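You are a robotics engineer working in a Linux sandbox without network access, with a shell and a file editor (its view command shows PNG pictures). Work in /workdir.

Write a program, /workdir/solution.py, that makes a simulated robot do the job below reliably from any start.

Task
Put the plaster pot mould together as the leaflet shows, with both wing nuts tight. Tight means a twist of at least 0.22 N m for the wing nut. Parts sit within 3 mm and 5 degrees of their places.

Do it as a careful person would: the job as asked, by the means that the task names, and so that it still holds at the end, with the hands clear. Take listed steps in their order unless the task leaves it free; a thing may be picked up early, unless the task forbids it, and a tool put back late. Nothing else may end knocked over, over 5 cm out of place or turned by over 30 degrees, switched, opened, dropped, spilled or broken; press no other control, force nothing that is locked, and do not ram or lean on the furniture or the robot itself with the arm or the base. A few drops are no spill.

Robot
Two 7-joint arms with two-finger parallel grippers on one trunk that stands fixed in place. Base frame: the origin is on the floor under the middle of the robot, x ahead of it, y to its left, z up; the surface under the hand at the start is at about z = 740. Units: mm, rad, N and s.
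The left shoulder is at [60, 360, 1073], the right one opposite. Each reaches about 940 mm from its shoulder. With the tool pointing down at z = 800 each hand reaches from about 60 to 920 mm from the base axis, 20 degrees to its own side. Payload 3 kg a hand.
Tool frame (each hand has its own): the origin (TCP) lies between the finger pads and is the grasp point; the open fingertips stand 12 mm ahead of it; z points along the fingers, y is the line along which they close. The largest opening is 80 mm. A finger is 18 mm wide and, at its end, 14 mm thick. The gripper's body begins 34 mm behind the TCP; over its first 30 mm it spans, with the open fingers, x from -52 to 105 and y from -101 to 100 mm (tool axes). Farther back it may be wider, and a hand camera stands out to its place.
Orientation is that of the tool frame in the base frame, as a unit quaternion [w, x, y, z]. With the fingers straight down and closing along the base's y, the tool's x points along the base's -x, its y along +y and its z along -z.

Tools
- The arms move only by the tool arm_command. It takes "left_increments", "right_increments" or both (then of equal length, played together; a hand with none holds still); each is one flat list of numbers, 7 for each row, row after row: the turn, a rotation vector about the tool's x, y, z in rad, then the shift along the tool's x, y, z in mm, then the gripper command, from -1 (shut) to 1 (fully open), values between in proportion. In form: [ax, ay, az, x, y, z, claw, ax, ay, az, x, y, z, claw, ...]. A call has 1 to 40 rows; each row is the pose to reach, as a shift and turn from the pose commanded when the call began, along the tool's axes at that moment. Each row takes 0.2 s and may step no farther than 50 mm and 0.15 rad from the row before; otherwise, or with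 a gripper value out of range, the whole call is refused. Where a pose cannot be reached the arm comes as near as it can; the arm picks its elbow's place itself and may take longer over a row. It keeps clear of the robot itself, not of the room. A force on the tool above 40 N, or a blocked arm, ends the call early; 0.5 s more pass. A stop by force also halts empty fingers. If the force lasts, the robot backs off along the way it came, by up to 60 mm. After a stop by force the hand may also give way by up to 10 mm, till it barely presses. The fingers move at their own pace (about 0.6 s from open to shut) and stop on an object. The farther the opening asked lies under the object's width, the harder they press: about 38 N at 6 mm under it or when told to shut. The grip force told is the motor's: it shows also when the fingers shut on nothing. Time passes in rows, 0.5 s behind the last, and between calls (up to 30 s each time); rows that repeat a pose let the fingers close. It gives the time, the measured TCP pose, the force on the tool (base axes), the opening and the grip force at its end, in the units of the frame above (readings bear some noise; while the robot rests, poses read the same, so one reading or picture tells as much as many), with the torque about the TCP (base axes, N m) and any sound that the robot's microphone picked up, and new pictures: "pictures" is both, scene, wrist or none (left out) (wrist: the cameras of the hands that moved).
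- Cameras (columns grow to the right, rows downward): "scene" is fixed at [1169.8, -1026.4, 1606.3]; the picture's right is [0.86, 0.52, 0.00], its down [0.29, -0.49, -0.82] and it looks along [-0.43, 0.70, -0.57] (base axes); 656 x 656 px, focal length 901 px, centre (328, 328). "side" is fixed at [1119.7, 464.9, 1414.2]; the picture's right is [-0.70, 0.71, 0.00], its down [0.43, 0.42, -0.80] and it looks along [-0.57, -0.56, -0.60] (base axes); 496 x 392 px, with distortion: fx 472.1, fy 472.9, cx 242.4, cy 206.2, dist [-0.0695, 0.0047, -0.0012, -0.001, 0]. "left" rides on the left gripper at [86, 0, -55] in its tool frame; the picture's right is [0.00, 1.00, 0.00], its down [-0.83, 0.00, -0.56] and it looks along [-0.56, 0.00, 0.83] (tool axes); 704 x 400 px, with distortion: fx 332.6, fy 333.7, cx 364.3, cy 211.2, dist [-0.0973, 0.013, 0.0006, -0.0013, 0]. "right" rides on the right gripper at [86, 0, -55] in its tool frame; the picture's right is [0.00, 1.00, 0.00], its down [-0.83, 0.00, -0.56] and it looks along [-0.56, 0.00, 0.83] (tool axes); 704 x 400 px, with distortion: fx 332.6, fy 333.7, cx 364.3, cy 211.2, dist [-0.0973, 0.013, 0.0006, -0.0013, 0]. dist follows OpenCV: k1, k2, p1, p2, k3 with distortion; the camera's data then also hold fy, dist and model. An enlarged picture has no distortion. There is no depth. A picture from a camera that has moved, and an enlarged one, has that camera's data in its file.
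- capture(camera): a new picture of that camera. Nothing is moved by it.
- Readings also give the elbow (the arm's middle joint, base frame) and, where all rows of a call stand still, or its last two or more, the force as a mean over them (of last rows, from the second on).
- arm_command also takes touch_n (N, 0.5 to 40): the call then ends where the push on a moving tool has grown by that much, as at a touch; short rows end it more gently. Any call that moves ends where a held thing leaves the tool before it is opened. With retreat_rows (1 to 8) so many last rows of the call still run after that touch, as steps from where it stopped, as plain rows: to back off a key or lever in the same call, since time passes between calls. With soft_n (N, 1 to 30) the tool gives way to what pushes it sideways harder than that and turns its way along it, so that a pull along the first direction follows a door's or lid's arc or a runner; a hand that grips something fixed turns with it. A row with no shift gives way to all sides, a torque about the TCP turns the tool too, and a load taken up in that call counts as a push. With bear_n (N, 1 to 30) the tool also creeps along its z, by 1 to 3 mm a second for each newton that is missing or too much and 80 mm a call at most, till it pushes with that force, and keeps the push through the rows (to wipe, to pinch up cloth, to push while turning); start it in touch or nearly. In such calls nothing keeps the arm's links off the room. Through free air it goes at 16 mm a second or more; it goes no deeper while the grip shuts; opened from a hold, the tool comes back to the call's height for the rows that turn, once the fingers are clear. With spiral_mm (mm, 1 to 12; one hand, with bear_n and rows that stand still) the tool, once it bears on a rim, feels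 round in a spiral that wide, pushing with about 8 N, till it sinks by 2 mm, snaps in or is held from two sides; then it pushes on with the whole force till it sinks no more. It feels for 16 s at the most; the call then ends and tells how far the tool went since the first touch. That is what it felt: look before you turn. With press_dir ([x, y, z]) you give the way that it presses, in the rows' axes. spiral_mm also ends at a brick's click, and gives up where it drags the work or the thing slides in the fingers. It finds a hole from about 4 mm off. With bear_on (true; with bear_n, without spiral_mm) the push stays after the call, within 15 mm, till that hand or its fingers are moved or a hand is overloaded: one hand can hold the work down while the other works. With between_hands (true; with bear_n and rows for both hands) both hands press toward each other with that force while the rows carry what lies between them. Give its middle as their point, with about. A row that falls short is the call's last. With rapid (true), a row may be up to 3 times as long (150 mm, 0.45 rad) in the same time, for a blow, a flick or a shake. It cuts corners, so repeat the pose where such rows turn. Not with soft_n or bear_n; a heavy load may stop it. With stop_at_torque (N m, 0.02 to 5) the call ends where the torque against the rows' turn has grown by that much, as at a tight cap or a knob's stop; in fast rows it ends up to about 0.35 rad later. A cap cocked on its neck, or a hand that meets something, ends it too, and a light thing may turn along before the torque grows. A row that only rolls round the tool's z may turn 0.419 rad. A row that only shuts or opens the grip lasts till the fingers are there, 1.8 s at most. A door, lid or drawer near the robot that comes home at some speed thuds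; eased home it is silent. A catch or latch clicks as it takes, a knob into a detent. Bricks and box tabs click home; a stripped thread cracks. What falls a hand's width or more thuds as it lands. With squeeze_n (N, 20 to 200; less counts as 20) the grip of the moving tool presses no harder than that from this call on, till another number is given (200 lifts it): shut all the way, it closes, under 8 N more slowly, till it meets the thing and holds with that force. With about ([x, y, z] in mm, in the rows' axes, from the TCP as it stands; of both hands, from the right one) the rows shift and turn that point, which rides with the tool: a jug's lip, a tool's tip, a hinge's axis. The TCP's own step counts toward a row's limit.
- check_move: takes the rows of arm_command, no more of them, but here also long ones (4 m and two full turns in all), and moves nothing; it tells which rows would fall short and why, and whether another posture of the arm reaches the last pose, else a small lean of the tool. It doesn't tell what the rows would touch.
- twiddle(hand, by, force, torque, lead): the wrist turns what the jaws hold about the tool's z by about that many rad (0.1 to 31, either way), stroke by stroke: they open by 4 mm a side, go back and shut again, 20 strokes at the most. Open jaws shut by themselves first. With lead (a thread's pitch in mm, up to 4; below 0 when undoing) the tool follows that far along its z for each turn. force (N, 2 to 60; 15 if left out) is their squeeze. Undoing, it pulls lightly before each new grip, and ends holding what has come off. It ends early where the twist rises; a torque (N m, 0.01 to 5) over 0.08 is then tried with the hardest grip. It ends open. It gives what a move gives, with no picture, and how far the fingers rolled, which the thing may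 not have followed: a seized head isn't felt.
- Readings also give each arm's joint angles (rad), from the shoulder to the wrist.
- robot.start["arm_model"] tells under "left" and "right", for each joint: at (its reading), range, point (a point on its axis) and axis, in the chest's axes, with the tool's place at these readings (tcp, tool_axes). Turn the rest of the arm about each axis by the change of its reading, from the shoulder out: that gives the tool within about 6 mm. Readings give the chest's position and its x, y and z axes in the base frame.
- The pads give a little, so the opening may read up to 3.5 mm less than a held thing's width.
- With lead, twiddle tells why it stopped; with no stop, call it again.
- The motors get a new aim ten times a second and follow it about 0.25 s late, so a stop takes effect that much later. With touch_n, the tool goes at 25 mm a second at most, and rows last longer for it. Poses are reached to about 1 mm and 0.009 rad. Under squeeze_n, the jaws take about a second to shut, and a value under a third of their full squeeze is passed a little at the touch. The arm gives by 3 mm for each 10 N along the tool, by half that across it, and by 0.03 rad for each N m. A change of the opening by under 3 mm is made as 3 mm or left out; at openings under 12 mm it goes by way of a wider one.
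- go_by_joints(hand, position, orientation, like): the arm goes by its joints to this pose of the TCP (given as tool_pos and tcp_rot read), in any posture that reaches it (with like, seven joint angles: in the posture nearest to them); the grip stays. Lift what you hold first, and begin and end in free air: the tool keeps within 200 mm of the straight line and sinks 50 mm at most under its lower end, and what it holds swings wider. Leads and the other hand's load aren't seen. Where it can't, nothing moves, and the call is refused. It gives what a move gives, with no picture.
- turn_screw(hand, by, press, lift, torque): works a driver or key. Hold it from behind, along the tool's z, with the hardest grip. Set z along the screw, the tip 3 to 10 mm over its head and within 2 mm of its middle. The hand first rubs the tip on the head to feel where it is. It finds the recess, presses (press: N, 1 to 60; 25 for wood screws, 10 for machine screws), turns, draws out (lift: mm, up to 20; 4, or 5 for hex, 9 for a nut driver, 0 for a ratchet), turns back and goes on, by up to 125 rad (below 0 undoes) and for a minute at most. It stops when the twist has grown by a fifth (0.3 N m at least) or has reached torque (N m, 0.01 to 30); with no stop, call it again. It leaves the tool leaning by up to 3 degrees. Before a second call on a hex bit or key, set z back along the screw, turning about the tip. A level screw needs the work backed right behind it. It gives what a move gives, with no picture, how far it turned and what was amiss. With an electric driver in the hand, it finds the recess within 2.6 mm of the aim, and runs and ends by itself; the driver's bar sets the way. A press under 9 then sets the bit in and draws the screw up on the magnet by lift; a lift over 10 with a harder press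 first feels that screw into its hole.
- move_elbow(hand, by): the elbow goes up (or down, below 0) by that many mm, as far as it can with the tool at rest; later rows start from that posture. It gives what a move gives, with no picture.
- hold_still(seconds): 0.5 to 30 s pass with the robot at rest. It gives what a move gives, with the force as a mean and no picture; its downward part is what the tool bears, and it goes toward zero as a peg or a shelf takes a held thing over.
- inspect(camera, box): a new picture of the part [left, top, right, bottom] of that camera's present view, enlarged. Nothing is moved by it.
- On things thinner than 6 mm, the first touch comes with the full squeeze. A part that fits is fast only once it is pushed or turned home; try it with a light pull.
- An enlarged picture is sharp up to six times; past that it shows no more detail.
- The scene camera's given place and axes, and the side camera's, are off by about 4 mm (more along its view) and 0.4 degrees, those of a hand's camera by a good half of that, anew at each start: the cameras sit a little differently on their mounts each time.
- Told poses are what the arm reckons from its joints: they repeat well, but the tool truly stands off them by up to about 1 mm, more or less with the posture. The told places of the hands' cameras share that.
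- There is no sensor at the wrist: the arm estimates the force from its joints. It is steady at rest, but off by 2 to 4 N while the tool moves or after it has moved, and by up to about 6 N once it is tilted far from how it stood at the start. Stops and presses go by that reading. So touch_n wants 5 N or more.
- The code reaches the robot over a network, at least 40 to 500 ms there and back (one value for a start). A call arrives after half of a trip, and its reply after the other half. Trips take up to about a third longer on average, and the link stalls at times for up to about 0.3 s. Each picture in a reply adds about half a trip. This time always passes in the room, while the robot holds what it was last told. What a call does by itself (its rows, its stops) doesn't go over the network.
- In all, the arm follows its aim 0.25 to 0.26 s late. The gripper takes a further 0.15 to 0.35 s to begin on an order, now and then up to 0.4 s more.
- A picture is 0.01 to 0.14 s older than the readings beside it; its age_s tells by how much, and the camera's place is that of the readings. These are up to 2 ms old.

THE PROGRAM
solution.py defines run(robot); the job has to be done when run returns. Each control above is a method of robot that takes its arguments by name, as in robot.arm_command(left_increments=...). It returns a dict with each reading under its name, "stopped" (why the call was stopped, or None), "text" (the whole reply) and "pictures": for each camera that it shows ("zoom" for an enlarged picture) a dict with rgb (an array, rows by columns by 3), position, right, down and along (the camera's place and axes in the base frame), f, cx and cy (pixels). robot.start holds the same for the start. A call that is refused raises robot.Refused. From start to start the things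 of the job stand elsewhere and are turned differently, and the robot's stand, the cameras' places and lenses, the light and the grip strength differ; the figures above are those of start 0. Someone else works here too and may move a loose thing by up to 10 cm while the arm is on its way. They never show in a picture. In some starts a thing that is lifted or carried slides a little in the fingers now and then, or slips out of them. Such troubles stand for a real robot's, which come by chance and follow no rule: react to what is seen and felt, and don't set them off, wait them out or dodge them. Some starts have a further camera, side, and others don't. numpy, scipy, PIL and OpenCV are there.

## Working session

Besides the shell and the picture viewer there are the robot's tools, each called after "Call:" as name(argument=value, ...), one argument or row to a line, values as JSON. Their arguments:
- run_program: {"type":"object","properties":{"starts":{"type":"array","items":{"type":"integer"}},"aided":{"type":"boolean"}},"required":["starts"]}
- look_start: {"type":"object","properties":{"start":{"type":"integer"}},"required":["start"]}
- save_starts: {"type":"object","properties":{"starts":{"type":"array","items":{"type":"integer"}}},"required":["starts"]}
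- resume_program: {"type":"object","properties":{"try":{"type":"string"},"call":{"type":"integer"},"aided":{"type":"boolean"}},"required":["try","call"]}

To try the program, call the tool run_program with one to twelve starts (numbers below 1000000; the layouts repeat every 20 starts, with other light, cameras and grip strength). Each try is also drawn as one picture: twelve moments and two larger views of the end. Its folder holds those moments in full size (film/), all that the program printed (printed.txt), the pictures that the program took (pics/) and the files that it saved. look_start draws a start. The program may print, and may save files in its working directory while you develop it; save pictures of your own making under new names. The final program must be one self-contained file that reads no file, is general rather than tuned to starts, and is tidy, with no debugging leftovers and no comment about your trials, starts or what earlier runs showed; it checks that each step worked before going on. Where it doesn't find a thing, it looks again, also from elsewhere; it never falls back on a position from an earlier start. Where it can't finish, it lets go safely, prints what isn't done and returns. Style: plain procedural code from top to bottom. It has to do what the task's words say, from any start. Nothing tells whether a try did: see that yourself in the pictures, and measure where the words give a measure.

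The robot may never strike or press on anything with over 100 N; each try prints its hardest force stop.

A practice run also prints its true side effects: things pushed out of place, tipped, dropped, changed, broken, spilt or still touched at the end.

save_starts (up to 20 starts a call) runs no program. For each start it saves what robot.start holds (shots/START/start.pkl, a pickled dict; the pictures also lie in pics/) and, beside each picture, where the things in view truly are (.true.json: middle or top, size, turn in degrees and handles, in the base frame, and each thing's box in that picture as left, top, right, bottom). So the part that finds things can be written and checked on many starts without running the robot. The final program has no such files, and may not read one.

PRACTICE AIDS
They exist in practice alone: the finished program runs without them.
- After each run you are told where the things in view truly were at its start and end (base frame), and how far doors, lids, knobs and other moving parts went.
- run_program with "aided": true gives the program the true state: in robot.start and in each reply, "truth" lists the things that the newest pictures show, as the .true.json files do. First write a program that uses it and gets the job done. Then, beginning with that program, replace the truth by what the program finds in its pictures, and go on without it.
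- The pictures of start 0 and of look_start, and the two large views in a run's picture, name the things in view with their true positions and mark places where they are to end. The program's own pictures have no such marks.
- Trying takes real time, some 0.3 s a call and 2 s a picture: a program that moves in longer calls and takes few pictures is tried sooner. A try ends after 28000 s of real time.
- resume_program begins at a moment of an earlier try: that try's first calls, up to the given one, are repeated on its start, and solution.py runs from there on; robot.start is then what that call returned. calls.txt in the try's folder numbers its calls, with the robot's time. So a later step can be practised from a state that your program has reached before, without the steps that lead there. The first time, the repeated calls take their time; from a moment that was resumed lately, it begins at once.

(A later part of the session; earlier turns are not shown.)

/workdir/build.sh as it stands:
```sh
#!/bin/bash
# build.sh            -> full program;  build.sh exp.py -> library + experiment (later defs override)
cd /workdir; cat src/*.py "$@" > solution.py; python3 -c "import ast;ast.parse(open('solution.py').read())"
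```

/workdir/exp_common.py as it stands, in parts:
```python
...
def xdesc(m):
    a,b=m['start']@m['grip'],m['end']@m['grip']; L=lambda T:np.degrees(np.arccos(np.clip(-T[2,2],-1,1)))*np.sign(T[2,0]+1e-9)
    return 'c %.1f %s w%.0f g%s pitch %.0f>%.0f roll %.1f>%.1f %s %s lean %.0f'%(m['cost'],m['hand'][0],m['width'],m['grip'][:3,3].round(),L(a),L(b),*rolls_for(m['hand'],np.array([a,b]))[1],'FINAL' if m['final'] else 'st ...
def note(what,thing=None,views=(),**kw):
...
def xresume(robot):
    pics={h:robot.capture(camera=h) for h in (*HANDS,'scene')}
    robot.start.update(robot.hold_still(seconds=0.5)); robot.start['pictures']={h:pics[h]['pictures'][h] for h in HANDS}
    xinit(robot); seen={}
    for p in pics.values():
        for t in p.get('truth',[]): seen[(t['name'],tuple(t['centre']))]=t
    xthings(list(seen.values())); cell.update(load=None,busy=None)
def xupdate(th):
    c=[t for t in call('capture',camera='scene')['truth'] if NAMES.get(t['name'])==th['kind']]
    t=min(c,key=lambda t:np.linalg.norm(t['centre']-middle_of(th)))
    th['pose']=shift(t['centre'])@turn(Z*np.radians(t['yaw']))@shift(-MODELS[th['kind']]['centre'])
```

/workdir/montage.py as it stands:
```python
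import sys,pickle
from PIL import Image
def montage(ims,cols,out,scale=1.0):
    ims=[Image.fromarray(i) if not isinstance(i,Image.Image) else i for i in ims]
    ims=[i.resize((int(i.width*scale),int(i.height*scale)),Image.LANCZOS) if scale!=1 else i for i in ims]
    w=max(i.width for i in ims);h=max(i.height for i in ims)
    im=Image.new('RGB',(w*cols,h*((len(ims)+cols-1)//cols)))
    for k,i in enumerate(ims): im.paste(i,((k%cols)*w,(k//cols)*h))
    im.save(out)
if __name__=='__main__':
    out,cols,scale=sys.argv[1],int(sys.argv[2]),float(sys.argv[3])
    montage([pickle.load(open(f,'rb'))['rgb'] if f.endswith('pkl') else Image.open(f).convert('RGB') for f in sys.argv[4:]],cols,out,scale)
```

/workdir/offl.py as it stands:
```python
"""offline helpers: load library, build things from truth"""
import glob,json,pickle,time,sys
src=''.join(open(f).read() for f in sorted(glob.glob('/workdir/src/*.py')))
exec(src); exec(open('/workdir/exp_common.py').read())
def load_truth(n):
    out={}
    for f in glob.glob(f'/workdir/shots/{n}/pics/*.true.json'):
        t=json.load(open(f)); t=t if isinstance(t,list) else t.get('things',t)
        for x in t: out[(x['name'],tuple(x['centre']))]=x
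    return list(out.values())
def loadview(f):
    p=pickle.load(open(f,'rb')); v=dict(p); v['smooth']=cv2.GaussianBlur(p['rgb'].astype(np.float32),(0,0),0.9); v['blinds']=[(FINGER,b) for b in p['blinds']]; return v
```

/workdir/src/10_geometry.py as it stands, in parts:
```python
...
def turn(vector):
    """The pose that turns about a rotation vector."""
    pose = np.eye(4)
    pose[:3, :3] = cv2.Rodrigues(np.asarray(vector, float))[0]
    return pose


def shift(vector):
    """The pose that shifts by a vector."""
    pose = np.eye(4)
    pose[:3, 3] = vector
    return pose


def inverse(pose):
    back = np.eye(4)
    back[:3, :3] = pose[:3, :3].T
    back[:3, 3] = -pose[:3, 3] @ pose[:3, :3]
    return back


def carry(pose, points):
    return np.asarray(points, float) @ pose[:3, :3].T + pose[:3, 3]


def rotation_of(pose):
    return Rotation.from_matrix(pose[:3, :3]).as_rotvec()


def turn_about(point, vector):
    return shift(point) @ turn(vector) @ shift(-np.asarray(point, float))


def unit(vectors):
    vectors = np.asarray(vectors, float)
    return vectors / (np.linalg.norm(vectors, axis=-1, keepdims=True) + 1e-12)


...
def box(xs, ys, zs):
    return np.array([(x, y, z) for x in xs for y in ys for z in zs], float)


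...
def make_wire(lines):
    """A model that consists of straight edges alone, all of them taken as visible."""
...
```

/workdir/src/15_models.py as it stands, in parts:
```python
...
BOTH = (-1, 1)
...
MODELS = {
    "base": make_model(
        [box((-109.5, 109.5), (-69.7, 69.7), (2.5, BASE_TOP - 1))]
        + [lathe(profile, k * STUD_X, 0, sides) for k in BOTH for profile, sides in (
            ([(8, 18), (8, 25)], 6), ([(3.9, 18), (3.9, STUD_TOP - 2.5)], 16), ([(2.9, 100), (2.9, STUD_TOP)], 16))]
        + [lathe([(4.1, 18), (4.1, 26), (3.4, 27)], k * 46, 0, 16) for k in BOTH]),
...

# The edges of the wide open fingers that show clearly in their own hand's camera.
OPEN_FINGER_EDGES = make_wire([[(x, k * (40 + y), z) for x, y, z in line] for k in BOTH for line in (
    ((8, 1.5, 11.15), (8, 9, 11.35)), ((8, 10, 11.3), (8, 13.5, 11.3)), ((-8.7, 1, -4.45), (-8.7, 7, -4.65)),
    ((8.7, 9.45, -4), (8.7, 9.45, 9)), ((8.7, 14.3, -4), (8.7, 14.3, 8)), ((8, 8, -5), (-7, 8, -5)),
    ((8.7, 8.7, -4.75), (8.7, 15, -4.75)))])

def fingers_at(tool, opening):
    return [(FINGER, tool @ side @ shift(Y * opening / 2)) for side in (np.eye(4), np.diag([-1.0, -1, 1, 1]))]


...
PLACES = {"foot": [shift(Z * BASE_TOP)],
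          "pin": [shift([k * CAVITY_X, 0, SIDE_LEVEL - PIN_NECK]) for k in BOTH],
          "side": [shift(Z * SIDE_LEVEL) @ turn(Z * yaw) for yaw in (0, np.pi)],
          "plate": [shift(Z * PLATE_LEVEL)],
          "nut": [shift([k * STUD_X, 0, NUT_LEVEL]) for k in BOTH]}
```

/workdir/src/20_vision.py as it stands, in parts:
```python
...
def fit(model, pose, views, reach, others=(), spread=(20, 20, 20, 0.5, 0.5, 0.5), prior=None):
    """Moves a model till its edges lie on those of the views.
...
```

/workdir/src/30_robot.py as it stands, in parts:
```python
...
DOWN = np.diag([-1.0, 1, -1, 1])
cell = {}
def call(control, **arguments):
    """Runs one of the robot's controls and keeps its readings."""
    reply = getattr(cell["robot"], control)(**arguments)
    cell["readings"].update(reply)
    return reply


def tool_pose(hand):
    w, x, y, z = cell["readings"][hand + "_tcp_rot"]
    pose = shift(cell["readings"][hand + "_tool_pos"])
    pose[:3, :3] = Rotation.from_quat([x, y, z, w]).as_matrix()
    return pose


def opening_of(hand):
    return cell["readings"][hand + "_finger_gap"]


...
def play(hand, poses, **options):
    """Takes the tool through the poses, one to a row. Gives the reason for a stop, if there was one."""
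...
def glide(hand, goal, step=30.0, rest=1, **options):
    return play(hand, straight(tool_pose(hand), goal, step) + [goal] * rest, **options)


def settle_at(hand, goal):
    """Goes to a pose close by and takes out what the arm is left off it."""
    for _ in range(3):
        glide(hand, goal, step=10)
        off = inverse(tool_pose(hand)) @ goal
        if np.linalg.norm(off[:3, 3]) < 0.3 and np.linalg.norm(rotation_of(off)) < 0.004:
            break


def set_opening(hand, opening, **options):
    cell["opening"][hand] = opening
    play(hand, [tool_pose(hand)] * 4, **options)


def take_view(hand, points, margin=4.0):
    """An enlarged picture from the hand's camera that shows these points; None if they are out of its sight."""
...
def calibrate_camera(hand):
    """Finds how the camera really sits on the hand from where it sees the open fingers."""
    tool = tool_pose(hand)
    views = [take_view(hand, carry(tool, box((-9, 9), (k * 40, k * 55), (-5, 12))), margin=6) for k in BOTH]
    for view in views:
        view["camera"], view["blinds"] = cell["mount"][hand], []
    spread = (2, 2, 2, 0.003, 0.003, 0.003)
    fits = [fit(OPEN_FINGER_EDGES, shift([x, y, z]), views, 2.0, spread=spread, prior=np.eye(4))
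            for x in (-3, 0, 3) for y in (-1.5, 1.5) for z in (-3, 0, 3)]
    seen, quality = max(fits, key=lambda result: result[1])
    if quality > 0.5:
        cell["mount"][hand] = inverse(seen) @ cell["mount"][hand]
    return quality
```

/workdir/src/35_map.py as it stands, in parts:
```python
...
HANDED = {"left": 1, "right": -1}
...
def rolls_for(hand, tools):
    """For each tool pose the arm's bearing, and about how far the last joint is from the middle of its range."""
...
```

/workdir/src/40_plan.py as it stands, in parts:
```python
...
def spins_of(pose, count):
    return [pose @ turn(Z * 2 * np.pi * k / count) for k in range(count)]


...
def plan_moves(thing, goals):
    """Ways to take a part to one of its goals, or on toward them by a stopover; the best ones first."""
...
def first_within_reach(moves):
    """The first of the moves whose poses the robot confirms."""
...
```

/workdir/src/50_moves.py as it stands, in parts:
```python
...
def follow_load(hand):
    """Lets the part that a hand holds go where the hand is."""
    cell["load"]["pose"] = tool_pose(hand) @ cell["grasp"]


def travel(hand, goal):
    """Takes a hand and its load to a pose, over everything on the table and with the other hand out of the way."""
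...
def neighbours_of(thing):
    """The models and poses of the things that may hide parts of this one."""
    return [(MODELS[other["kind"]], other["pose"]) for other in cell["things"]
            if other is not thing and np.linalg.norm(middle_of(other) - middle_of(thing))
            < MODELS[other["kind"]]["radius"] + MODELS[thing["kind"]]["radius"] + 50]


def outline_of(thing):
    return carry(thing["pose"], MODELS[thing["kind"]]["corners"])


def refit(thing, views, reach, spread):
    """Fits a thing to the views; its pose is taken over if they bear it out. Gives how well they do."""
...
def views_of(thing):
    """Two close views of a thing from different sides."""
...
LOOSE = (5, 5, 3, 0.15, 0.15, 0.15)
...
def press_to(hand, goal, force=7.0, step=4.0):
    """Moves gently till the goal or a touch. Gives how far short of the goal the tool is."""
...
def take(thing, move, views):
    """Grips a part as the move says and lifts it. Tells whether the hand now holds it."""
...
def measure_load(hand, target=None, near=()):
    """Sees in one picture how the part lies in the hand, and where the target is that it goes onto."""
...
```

View /workdir/tmp/m.png

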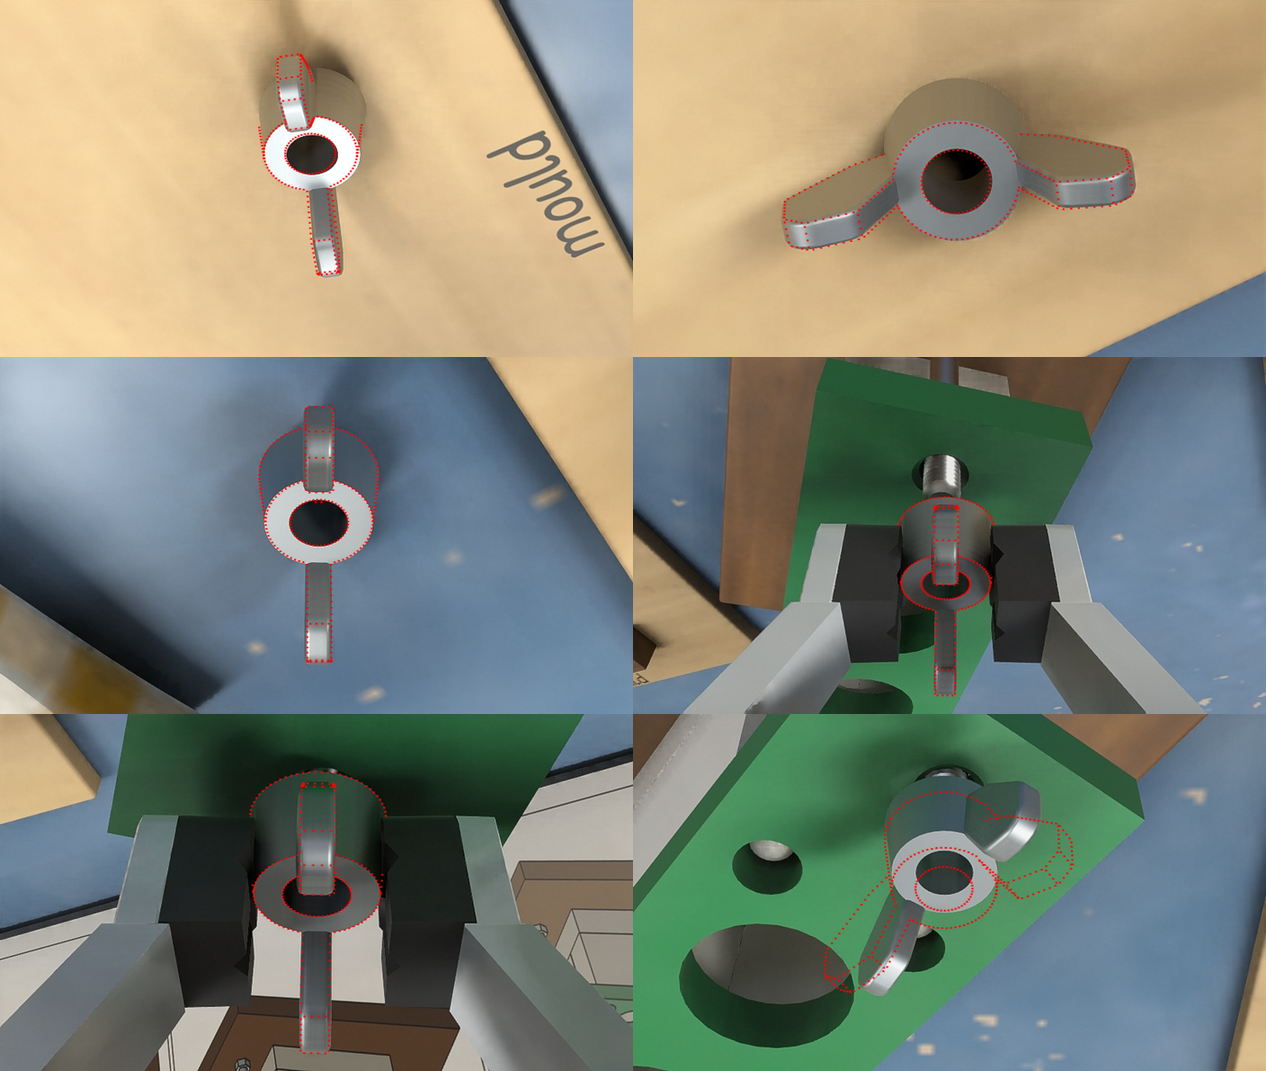

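```bash
cd /workdir; cat > t_c.py <<'E'
exec(open('/workdir/offl.py').read())
def mount(f):
    p=pickle.load(open(f,'rb')); a,b=p['blinds']; tool=b.copy(); tool[:3,3]=(a[:3,3]+b[:3,3])/2; return inverse(tool)@p['camera'],tool
for f in ('008_start5/n057_0_plate','011_start5/n018_0_nut','008_start5/n002_0_foot'):
    M,_=mount('runs/'+f+'.pkl'); print(f,M[:3,3],M[:3,2]*100)
# nut along line of sight
for f in ('n007_0_nut','n018_0_nut','n022_0_nut','n030_0_nut'):
    v=loadview('runs/011_start5/'+f+'.pkl'); M,tool=mount('runs/011_start5/'+f+'.pkl'); T=v['pose']; los=unit(T[:3,3]+[0,0,10]-v['camera'][:3,3])
    out=[]
    for d in (-2,-1,0,1,2,3):
        T2,q=fit(MODELS['nut'],shift(los*d)@T,[v],.3,spread=(.01,.01,.01,.03,.03,.03)); out.append(round(q,2))
    print(f,(inverse(tool)@T)[:3,3],out)
E
python3 t_c.py; cat padfit.py | head -30
```

```text
008_start5/n057_0_plate [-86.07  -0.43 -56.56] [56.23  0.06 82.7 ]
011_start5/n018_0_nut [-87.91  -0.41 -57.75] [56.33  0.   82.62]
008_start5/n002_0_foot [-85.81   0.09 -52.83] [56.16 -0.18 82.74]
n007_0_nut [-1.99 -0.02 15.54] [np.float64(0.6), np.float64(0.64), np.float64(0.66), np.float64(0.64), np.float64(0.59), np.float64(0.55)]
n018_0_nut [-0.83  0.03 15.92] [np.float64(0.55), np.float64(0.62), np.float64(0.65), np.float64(0.61), np.float64(0.54), np.float64(0.48)]
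n022_0_nut [-2.85  0.   16.99] [np.float64(0.52), np.float64(0.59), np.float64(0.61), np.float64(0.56), np.float64(0.49), np.float64(0.44)]
n030_0_nut [-3.48  0.03 14.54] [np.float64(0.5), np.float64(0.59), np.float64(0.64), np.float64(0.59), np.float64(0.51), np.float64(0.43)]
from dimfit import *
def wire(lines,spacing=0.7):
    m=make_model([box((0,1),(0,1),(900,901))])
    P=[];Tn=[];L=[]
    for a,b in lines:
        a,b=np.array(a,float),np.array(b,float); l=np.linalg.norm(b-a); n=12
        for i in range(n): P.append(a+(b-a)*(i+.5)/n); Tn.append(unit(b-a)); L.append(l/n)
    n=len(P); m.update(points=np.array(P),tangents=np.array(Tn),lengths=np.array(L),normals=np.zeros((n,2,3)),crease=np.ones(n,bool),cut=np.ones(n,bool),centre=np.zeros(3)); return m
def pads(p,g):
    L=[((8,1.5,p['f0']),(8,9,p['f1'])),((8,10,p['f2']),(8,13.5,p['f2'])),((-8.7,1,p['r0']),(-8.7,7,p['r1'])),((8.7,p['t'],-4),(8.7,p['t'],9)),((8.7,p['T'],-4),(8.7,p['T'],8)),
       ((8,p['u0'],-5),(-7,p['u1'],-5)),((8.7,8.7,p['m']),(8.7,15,p['m']))]
    return wire([[(x,k*(g/2+y),z) for x,y,z in l] for l in L for k in(-1,1)])
if __name__=='__main__':
    p=dict(f0=10.3,f1=10.6,f2=10.8,r0=-5,r1=-5,t=9.5,T=14.4,u0=8.2,u1=8.2,m=-5)
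    V=[]
    C=np.eye(4); al=unit([-.5626,0,.8268]); C[:3,:3]=np.stack([Y,np.cross(al,Y),al],1); C[:3,3]=[85.3,0,-54]
    for s in range(10):
        for h in('left','right'):
            vs=[loadview(f'runs/006_start{s}/finger_{h}{i}.pkl') for i in(0,1)]
            for v in vs: v['camera']=C; v['g']=v['raw']['gap'][h]
            V.append(vs)
    def models(p): return [[pads(p,80),pads(p,vs[1]['g'])] for vs in V]
    def sc(M,Ts,sg):
        tot=0
        for ms,Tt,vs in zip(M,Ts,V):
          for m,T,v in zip(ms,Tt,vs):
            _,px,n,l=edges_in_view(m,T,v,most=5000); o,cr=edge_peaks(v,px,n,int(sg*2.5)+1)
            tot+=np.minimum(l,10)@((cr*np.exp(-.5*(o/sg)**2)).max(1))
        return tot
    M=models(p); sp=(2,2,2,.004,.004,.004)
```

```bash
cd /workdir; python3 - <<'E'
p='/workdir/src/15_models.py'; s=open(p).read()
a=s.index("# The edges of the wide open fingers"); b=s.index("def fingers_at")
s=s[:a]+'''# The edges of that finger that show clearly in its own hand's camera.
FINGER_EDGES = [((8, 1.5, 11.15), (8, 9, 11.35)), ((8, 10, 11.3), (8, 13.5, 11.3)), ((-8.7, 1, -4.45), (-8.7, 7, -4.65)),
                ((8.7, 9.45, -4), (8.7, 9.45, 9)), ((8.7, 14.3, -4), (8.7, 14.3, 8)), ((8, 8, -5), (-7, 8, -5)),
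                ((8.7, 8.7, -4.75), (8.7, 15, -4.75))]


'''+s[b:]
open(p,'w').write(s)
p='/workdir/src/30_robot.py'; s=open(p).read()
s=s.replace('''    spread = (2, 2, 2, 0.003, 0.003, 0.003)
    fits = [fit(OPEN_FINGER_EDGES,''','''    edges = make_wire([[(x, k * (opening_of(hand) / 2 + y), z) for x, y, z in line] for k in BOTH for line in FINGER_EDGES])
    spread = (2, 2, 2, 0.003, 0.003, 0.003)
    fits = [fit(edges,''')
s=s.replace('''def settle_at(''','''def roll_by(hand, angle, step, **options):
    """Turns the tool about its own z. Gives how far it turned, and the reason for a stop if there was one."""
    start, count = tool_pose(hand), int(np.ceil(abs(angle) / step))
    stopped = play(hand, [start @ turn(Z * angle * min(i + 1, count) / count) for i in range(count + 1)], **options)
    return angle + rotation_of(turn(-Z * angle / 2) @ inverse(start) @ tool_pose(hand))[2] - angle / 2, stopped


def settle_at(''')
s=s.replace('return angle + rotation_of(turn(-Z * angle / 2) @ inverse(start) @ tool_pose(hand))[2] - angle / 2, stopped','return angle / 2 + rotation_of(turn(-Z * angle / 2) @ inverse(start) @ tool_pose(hand))[2], stopped')
open(p,'w').write(s)
p='/workdir/src/50_moves.py'; s=open(p).read()
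s=s.replace('''    return [(MODELS[other["kind"]], other["pose"]) for other in cell["things"]
''','''    return [(MODELS[other["kind"]], shift(-3 * Z * ("board" in other["kind"])) @ other["pose"]) for other in cell["things"]
''')
open(p,'w').write(s)
E
cat > exp3.py <<'E'
def run(robot):
    xresume(robot); h='right'; cell['busy']=h
    if np.linalg.norm(tool_pose(h)[:3,3]-[600,0,980])>200: print('diverged'); return
    travel(h,shift([620,HANDED[h]*330,1050])@DOWN@turn(Y*.44)); print('cal %.2f'%calibrate_camera(h),opening_of(h),cell['mount'][h][:3,3])
    base=[t for t in cell['things'] if t['kind']=='base'][0]; plate=[t for t in cell['things'] if t['kind']=='plate'][0]
    v=views_of(base); note('base',base,v,q=refit(base,v,3,(5,5,3,.005,.005,.05))); note('plate',plate,v,q=refit(plate,v,2,(5,5,3,.005,.005,.05)))
    for th,place,limit in zip([t for t in cell['things'] if t['kind']=='nut'][::-1],PLACES['nut'],(0.5,0.5)):
        for attempt in range(3):
            xupdate(th); v=views_of(th); note('seen',th,v,q=refit(th,v,4,LOOSE))
            m=first_within_reach([m for m in plan_moves(th,spins_of(shift(Z*8)@base['pose']@place,24)) if m['hand']==h]); print(xdesc(m))
            if take(th,m,v): break
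        else: print('take failed'); return
        spins=spins_of(inverse(base['pose'])@m['end'],24)
        rel=spins[int(np.argmin(np.abs(HANDED[h]*rolls_for(h,base['pose']@np.array(spins)@m['grip'])[1]-np.pi/2)))]
        travel(h,shift(Z*8)@base['pose']@rel@inverse(cell['grasp']))
        near=[carry(m['end'],box((-15,15),(-15,15),(-8,)))]
        measure_load(h,base,near); goal=base['pose']@rel@inverse(cell['grasp']); print('grasp',cell['grasp'][:3,3])
        settle_at(h,shift(Z*3)@goal); s=press_to(h,shift(-Z*8)@goal,5,2); follow_load(h); note('touch',th,hand=h)
        seat=(base['pose']@place)[:3,3]; cell['load']=None; T=tool_pose(h); high=th['pose'][2,3]-seat[2]
        play(h,[turn_about(seat,-Z*np.pi*(i+1)/22)@T for i in range(22)],bear_n=4); note('first',hand=h)
        level=T@DOWN; yaw=np.arctan2(level[1,0],level[0,0]); high=min(high,7.5)-.625
        for k in range(16):
            set_opening(h,56); roll_by(h,-np.pi,.4); start=shift(seat+Z*(max(high,0)+14.5))@turn(Z*yaw)@DOWN; settle_at(h,start)
            if np.linalg.norm(tool_pose(h)[:3,3]-start[:3,3])>2: print('off'); return
            if k%3==0:
                th['pose']=shift(seat+Z*high)@turn(Z*yaw); v=take_view(h,outline_of(th),margin=8); q=refit(th,[v],1.5,(.5,.5,2,.01,.01,.1)); note('   nut',th,[v],q=q,high=high); high=th['pose'][2,3]-seat[2]
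            set_opening(h,0)
            a,s=roll_by(h,np.pi,.2 if high>1.5 else .1,stop_at_torque=limit,**({'bear_n':4} if k<1 else {})); high-=a/np.pi*.625
            note('stroke',hand=h,turned=a,s=bool(s),high=high)
            if s: break
        for i in range(14):
            call('arm_command',**{h+'_increments':[0,0,.03,0,0,0,-1]*3}); r=cell['readings']; L=tool_pose(h)@DOWN
            print('  step Tz %.2f gap %.1f yaw %.3f'%(r[h+'_wrist_torque'][2],opening_of(h),np.arctan2(L[1,0],L[0,0])),[ (k,r[k]) for k in r if 'sound' in k])
            if abs(r[h+'_wrist_torque'][2])>(0.6 if place is PLACES['nut'][0] else 1.3): break
        cv2.imwrite('t%d.png'%cell['n'],take_view(h,seat+box((-25,25),(-25,25),(0,22)))['rgb'][...,::-1])
        set_opening(h,40); note('open',hand=h); glide(h,shift(Z*40)@tool_pose(h))
        th['pose']=shift(seat)@tool_pose(h)@DOWN; th['pose'][:3,3]=seat
        v=views_of(th); note('end',th,v,q=refit(th,v,3,LOOSE))
    v=views_of(base); note('base',base,v,q=refit(base,v,3,(5,5,3,.005,.005,.05)))
E
./build.sh exp_common.py exp3.py
```

```text
(no output)
```

Call:
resume_program(
  try="008_start5",
  call=188,
  aided=true,
)

```text
start 5: the program ran to its end; ended at 918 s after 310 calls; force stops 0; side effects: none; picture: runs/013_start5/film.png
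truly, at the start (base frame, mm): mould base middle [650.0, 60.0, 794.0], turned -37.0 degrees; plaster foot piece middle [655.0, 300.0, 763.0], turned -90.0 degrees; drain pin middle [541.0, 337.0, 764.0], turned -172.0 degrees; plaster side piece middle [757.0, 290.0, 775.0], turned -100.0 degrees; drain pin middle [608.0, 390.0, 764.0], turned 58.0 degrees; plaster side piece middle [552.0, -301.0, 775.0], turned -117.0 degrees; pouring plate middle [734.0, -203.0, 767.0], turned -91.0 degrees; wing nut middle [653.0, -188.0, 760.0], turned -105.0 degrees; wing nut middle [708.0, -345.0, 751.0], turned 145.0 degrees; ware board middle [660.0, 300.0, 752.0], turned -90.0 degrees; ware board middle [659.0, -201.0, 750.0], turned -91.0 degrees
truly, at the end (base frame, mm): mould base middle [663.0, -55.0, 794.0], turned 111.0 degrees; plaster foot piece middle [663.0, -55.0, 774.0], turned -69.0 degrees; drain pin middle [671.0, -78.0, 785.0], turned 33.0 degrees; plaster side piece middle [649.0, -60.0, 808.0], turned 111.0 degrees; plaster side piece middle [676.0, -49.0, 808.0], turned -69.0 degrees; pouring plate middle [662.0, -56.0, 839.0], turned -69.0 degrees; wing nut middle [695.0, 133.0, 751.0], turned 161.0 degrees; wing nut middle [692.0, -130.0, 850.0], turned -176.0 degrees; leaflet middle [928.0, 2.0, 873.0], turned -88.0 degrees; ware board middle [685.0, -290.0, 750.0], turned -85.0 degrees; ware board middle [660.0, 300.0, 752.0], turned -90.0 degrees
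 1.8] Tz -0.19 gap 16.3 turned 3.13 s False high 6.96
41 stroke p [715.6  11.9 863.8] F [2.4 3.  6.5] Tz -0.11 gap 4.1 turned 3.14 s False high 6.34
42    nut nut [714.15  10.34 845.55] yaw 157.0 lean 0.0 q 0.04 high 6.34
43 stroke p [709.1  16.6 860.4] F [-6.   5.9  6.1] Tz -0.08 gap 0.0 turned 3.14 s False high 5.71
44 stroke p [713.9   9.7 861.2] F [-2.8 -1.4  3.3] Tz -0.22 gap 0.0 turned 3.14 s False high 5.09
45 stroke p [714.5   9.9 858. ] F [ 1.   0.6 -0.2] Tz 0.07 gap 0.0 turned 3.15 s False high 4.46
46    nut nut [714.15  10.34 843.68] yaw 157.0 lean 0.0 q 0.03 high 4.46
47 stroke p [714.5  10.3 858. ] F [ 0.1 -0.3 -1.2] Tz 0.02 gap 0.0 turned 3.14 s False high 3.84
48 stroke p [713.7  11.  857.8] F [ 1.2  1.4 -0.8] Tz 0.04 gap 0.0 turned 3.14 s False high 3.21
49 stroke p [714.3  10.7 856.9] F [1.2 0.4 0.2] Tz -0.07 gap 0.0 turned 3.15 s False high 2.59
50    nut nut [714.15  10.34 841.8 ] yaw 157.0 lean 0.0 q 0.02 high 2.59
51 stroke p [714.3  10.7 857. ] F [ 0.6  1.5 -0.7] Tz -0.04 gap 0.0 turned 3.14 s False high 1.96
52 stroke p [714.7   9.7 855.8] F [ 0.3  1.7 -1.9] Tz -0.21 gap 0.0 turned 3.14 s False high 1.34
53 stroke p [714.1  10.3 855.2] F [ 0.6  0.9 -0.1] Tz -0.24 gap 0.0 turned 3.14 s False high 0.71
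54    nut nut [714.15  10.34 839.93] yaw 157.0 lean 0.0 q 0.02 high 0.71
55 stroke p [714.9  10.3 854.4] F [ 1.   0.5 -1.6] Tz 0.02 gap 0.0 turned 3.14 s False high 0.09
56 stroke p [714.1   9.9 853.1] F [-0.4  0.4  0.8] Tz 0.01 gap 0.0 turned 3.15 s False high -0.54
57 stroke p [714.3  10.  854. ] F [ 0.6 -0.5  0. ] Tz -0.17 gap 0.0 turned 3.14 s False high -1.16
58    nut nut [714.15  10.34 838.05] yaw 157.0 lean 0.0 q 0.02 high -1.16
59 stroke p [714.4  11.2 854. ] F [-0.3 -0.1  0.5] Tz 0.19 gap 0.0 turned 3.14 s False high -1.79
  step Tz -0.15 gap 0.0 yaw -0.427 []
  step Tz -0.06 gap 0.0 yaw -0.456 []
  step Tz -0.07 gap 0.0 yaw -0.485 []
  step Tz -0.19 gap 0.0 yaw -0.518 []
  step Tz -0.14 gap 0.0 yaw -0.545 []
  step Tz -0.06 gap 0.0 yaw -0.576 []
  step Tz 0.04 gap 0.0 yaw -0.606 []
  step Tz 0.10 gap 0.0 yaw -0.637 []
  step Tz 0.06 gap 0.0 yaw -0.666 []
  step Tz -0.03 gap 0.0 yaw -0.696 []
  step Tz -0.20 gap 0.0 yaw -0.726 []
  step Tz 0.07 gap 0.0 yaw -0.760 []
  step Tz -0.09 gap 0.0 yaw -0.790 []
  step Tz -0.09 gap 0.0 yaw -0.816 []
60 open p [713.7  10.5 853.5] F [ 0.6  0.1 -0.3] Tz -0.08 gap 40.0
61 end nut [714.15  10.34 839.22] yaw -46.8 lean 0.3 q 0.04
62 base base [650.39  59.08 739.42] yaw -37.5 lean 0.2 q 0.05
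```

```bash
cd /workdir; cut -c1-150 runs/013_start5/printed.txt | head -62
```

```text
cal 0.84 77.7 [ 86.06   0.47 -56.55]
1 base base [650.13  59.47 739.37] yaw -37.5 lean 0.1 q 0.78
2 plate plate [650.19  60.45 827.03] yaw 142.5 lean 0.1 q 0.87
3 seen nut [ 707.42 -346.12  739.54] yaw 144.7 lean 0.5 q 0.52
c 2.2 r w19 g[ 0.  0. 17.] pitch 0>-0 roll 1.4>-0.7 FINAL [587. 108. 848.] lean 0
4 seen nut [ 677.65 -340.83  739.19] yaw 142.9 lean 0.2 q 0.68
c 4.7 r w19 g[ 0.  0. 14.] pitch 0>-0 roll 1.5>-0.7 FINAL [587. 108. 848.] lean 0
5 hover nut [ 677.58 -340.48  739.39] yaw 142.8 lean 0.6
6 gripped p [ 677.  -340.8  753.5] F [ 2.5  1.  -1.8] Tz -0.01 gap 17.4 short 0.8 width 19.0
7 load nut [585.9  108.08 856.17] yaw -7.1 lean 0.6 q 0.65
8 target base [650.39  59.08 739.42] yaw -37.5 lean 0.2 q 0.56
grasp [-0.13  0.04 15.03]
9 touch nut [586.95 107.81 847.07] yaw -7.7 lean 0.0 p [587.  107.9 862.1] F [ 1.2  0.2 -0.6] Tz 0.04 gap 17.0
10 first p [586.6 108.  861.7] F [-4.  -1.4  3.9] Tz 0.19 gap 17.0
11    nut nut [587.03 107.56 846.31] yaw 173.3 lean 0.3 q 0.66 high 6.82
12 stroke p [586.3 108.9 860.2] F [-2.4  1.1  4. ] Tz -0.14 gap 17.0 turned 3.14 s False high 6.06
13 stroke p [586.7 108.2 859.9] F [-2.5  0.4 -0.3] Tz 0.02 gap 17.0 turned 3.15 s False high 5.44
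14 stroke p [586.4 107.8 858.9] F [-0.9  1.6 -0.8] Tz 0.13 gap 17.0 turned 3.14 s False high 4.81
15    nut nut [587.26 107.71 844.11] yaw 172.8 lean 0.2 q 0.67 high 4.81
16 stroke p [586.5 109.5 858.4] F [-2.9  2.6 -1. ] Tz -0.01 gap 17.0 turned 3.15 s False high 3.86
17 stroke p [587.5 108.6 857.6] F [ 1.  -0.1 -0.4] Tz 0.02 gap 17.0 turned 3.14 s False high 3.23
18 stroke p [587.  107.6 857. ] F [ 3.6  1.  -2.5] Tz 0.05 gap 17.0 turned 3.15 s False high 2.6
19    nut nut [587.45 107.89 842.19] yaw 175.0 lean 0.2 q 0.62 high 2.6
20 stroke p [586.7 107.8 856.9] F [-0.4 -0.6 -0.8] Tz -0.20 gap 17.0 turned 3.14 s False high 1.94
21 stroke p [586.3 107.7 855.3] F [-3.1  0.5 -1.2] Tz 0.03 gap 17.0 turned 3.15 s False high 1.31
22 stroke p [586.2 107.9 855.6] F [-1.8  0.1 -1.1] Tz 0.02 gap 17.0 turned 3.15 s False high 0.69
23    nut nut [587.2  107.66 840.45] yaw 177.3 lean 0.3 q 0.57 high 0.69
24 stroke p [586.2 107.2 854.9] F [ 1.7  0.7 -0.7] Tz -0.20 gap 16.6 turned 3.14 s False high 0.2
25 stroke p [586.2 107.7 854.7] F [-3.2  0.3 -2.1] Tz -0.03 gap 15.9 turned 3.14 s False high -0.43
26 stroke p [587.  107.7 853.7] F [ 0.3 -0.1 -1.5] Tz -0.13 gap 15.9 turned 3.14 s False high -1.05
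27    nut nut [587.18 107.7  838.57] yaw 172.0 lean 0.0 q 0.24 high -1.05
28 stroke p [587.  108.1 855.2] F [ 2.6  2.4 -0.5] Tz 0.06 gap 16.3 turned 3.01 s True high -1.65
  step Tz 0.15 gap 16.3 yaw -0.018 []
  step Tz 0.26 gap 16.3 yaw -0.048 []
  step Tz 0.72 gap 16.6 yaw -0.068 []
29 open p [586.6 108.3 854.8] F [ 0.3  0.7 -0.9] Tz -0.13 gap 39.6
30 end nut [587.18 107.7  839.63] yaw -5.4 lean 0.2 q 0.28
31 seen nut [ 653.52 -189.23  748.04] yaw -104.9 lean 0.3 q 0.57
c 2.6 r w19 g[ 0.  0. 17.] pitch 0>-0 roll -0.2>-0.9 FINAL [714.  10. 847.] lean 0
32 hover nut [ 653.74 -189.42  748.33] yaw -105.1 lean 0.8
33 gripped p [ 654.2 -188.8  765.3] F [-0.1 -0.6 -1.9] Tz 0.07 gap 16.6 short 0.88 width 19.0
34 load nut [714.43  10.73 855.08] yaw -22.4 lean 1.0 q 0.62
35 target base [650.39  59.08 739.42] yaw -37.5 lean 0.2 q 0.14
grasp [ 1.04  0.04 16.92]
36 touch nut [713.82  11.32 850.78] yaw -22.6 lean 0.2 p [712.8  11.5 867.7] F [0.4 0.9 1.3] Tz -0.03 gap 16.6
37 first p [716.2   8.4 867.7] F [ 0.1 -0.2  2.8] Tz 0.02 gap 16.6
38    nut nut [714.76   8.9  847.43] yaw 158.8 lean 1.1 q 0.51 high 6.88
39 stroke p [713.7  11.4 863.5] F [2.4 1.3 3.9] Tz 0.00 gap 17.4 turned 3.13 s False high 7.58
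40 stroke p [714.8   9.7 861.3] F [0.9 1.6 1.8] Tz -0.19 gap 16.3 turned 3.13 s False high 6.96
41 stroke p [715.6  11.9 863.8] F [2.4 3.  6.5] Tz -0.11 gap 4.1 turned 3.14 s False high 6.34
42    nut nut [714.15  10.34 845.55] yaw 157.0 lean 0.0 q 0.04 high 6.34
43 stroke p [709.1  16.6 860.4] F [-6.   5.9  6.1] Tz -0.08 gap 0.0 turned 3.14 s False high 5.71
44 stroke p [713.9   9.7 861.2] F [-2.8 -1.4  3.3] Tz -0.22 gap 0.0 turned 3.14 s False high 5.09
45 stroke p [714.5   9.9 858. ] F [ 1.   0.6 -0.2] Tz 0.07 gap 0.0 turned 3.15 s False high 4.46
46    nut nut [714.15  10.34 843.68] yaw 157.0 lean 0.0 q 0.03 high 4.46
47 stroke p [714.5  10.3 858. ] F [ 0.1 -0.3 -1.2] Tz 0.02 gap 0.0 turned 3.14 s False high 3.84
48 stroke p [713.7  11.  857.8] F [ 1.2  1.4 -0.8] Tz 0.04 gap 0.0 turned 3.14 s False high 3.21
49 stroke p [714.3  10.7 856.9] F [1.2 0.4 0.2] Tz -0.07 gap 0.0 turned 3.15 s False high 2.59
50    nut nut [714.15  10.34 841.8 ] yaw 157.0 lean 0.0 q 0.02 high 2.59
51 stroke p [714.3  10.7 857. ] F [ 0.6  1.5 -0.7] Tz -0.04 gap 0.0 turned 3.14 s False high 1.96
52 stroke p [714.7   9.7 855.8] F [ 0.3  1.7 -1.9] Tz -0.21 gap 0.0 turned 3.14 s False high 1.34
53 stroke p [714.1  10.3 855.2] F [ 0.6  0.9 -0.1] Tz -0.24 gap 0.0 turned 3.14 s False high 0.71
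```

```bash
cd /workdir
R=runs/013_start5; python3 montage.py tmp/m.png 3 0.6 $R/n023_0_nut.png $R/n027_0_nut.png $R/t28.png $R/n030_0_nut.png $R/n030_1_nut.png $R/n035_0_base.png; grep -il "sound\|thud" $R/*.txt; sed -n '300,303p' $R/calls.txt
```

```text
300 524.8 s arm_command
301 524.9 s inspect
302 527.0 s arm_command
303 534.1 s arm_command
```

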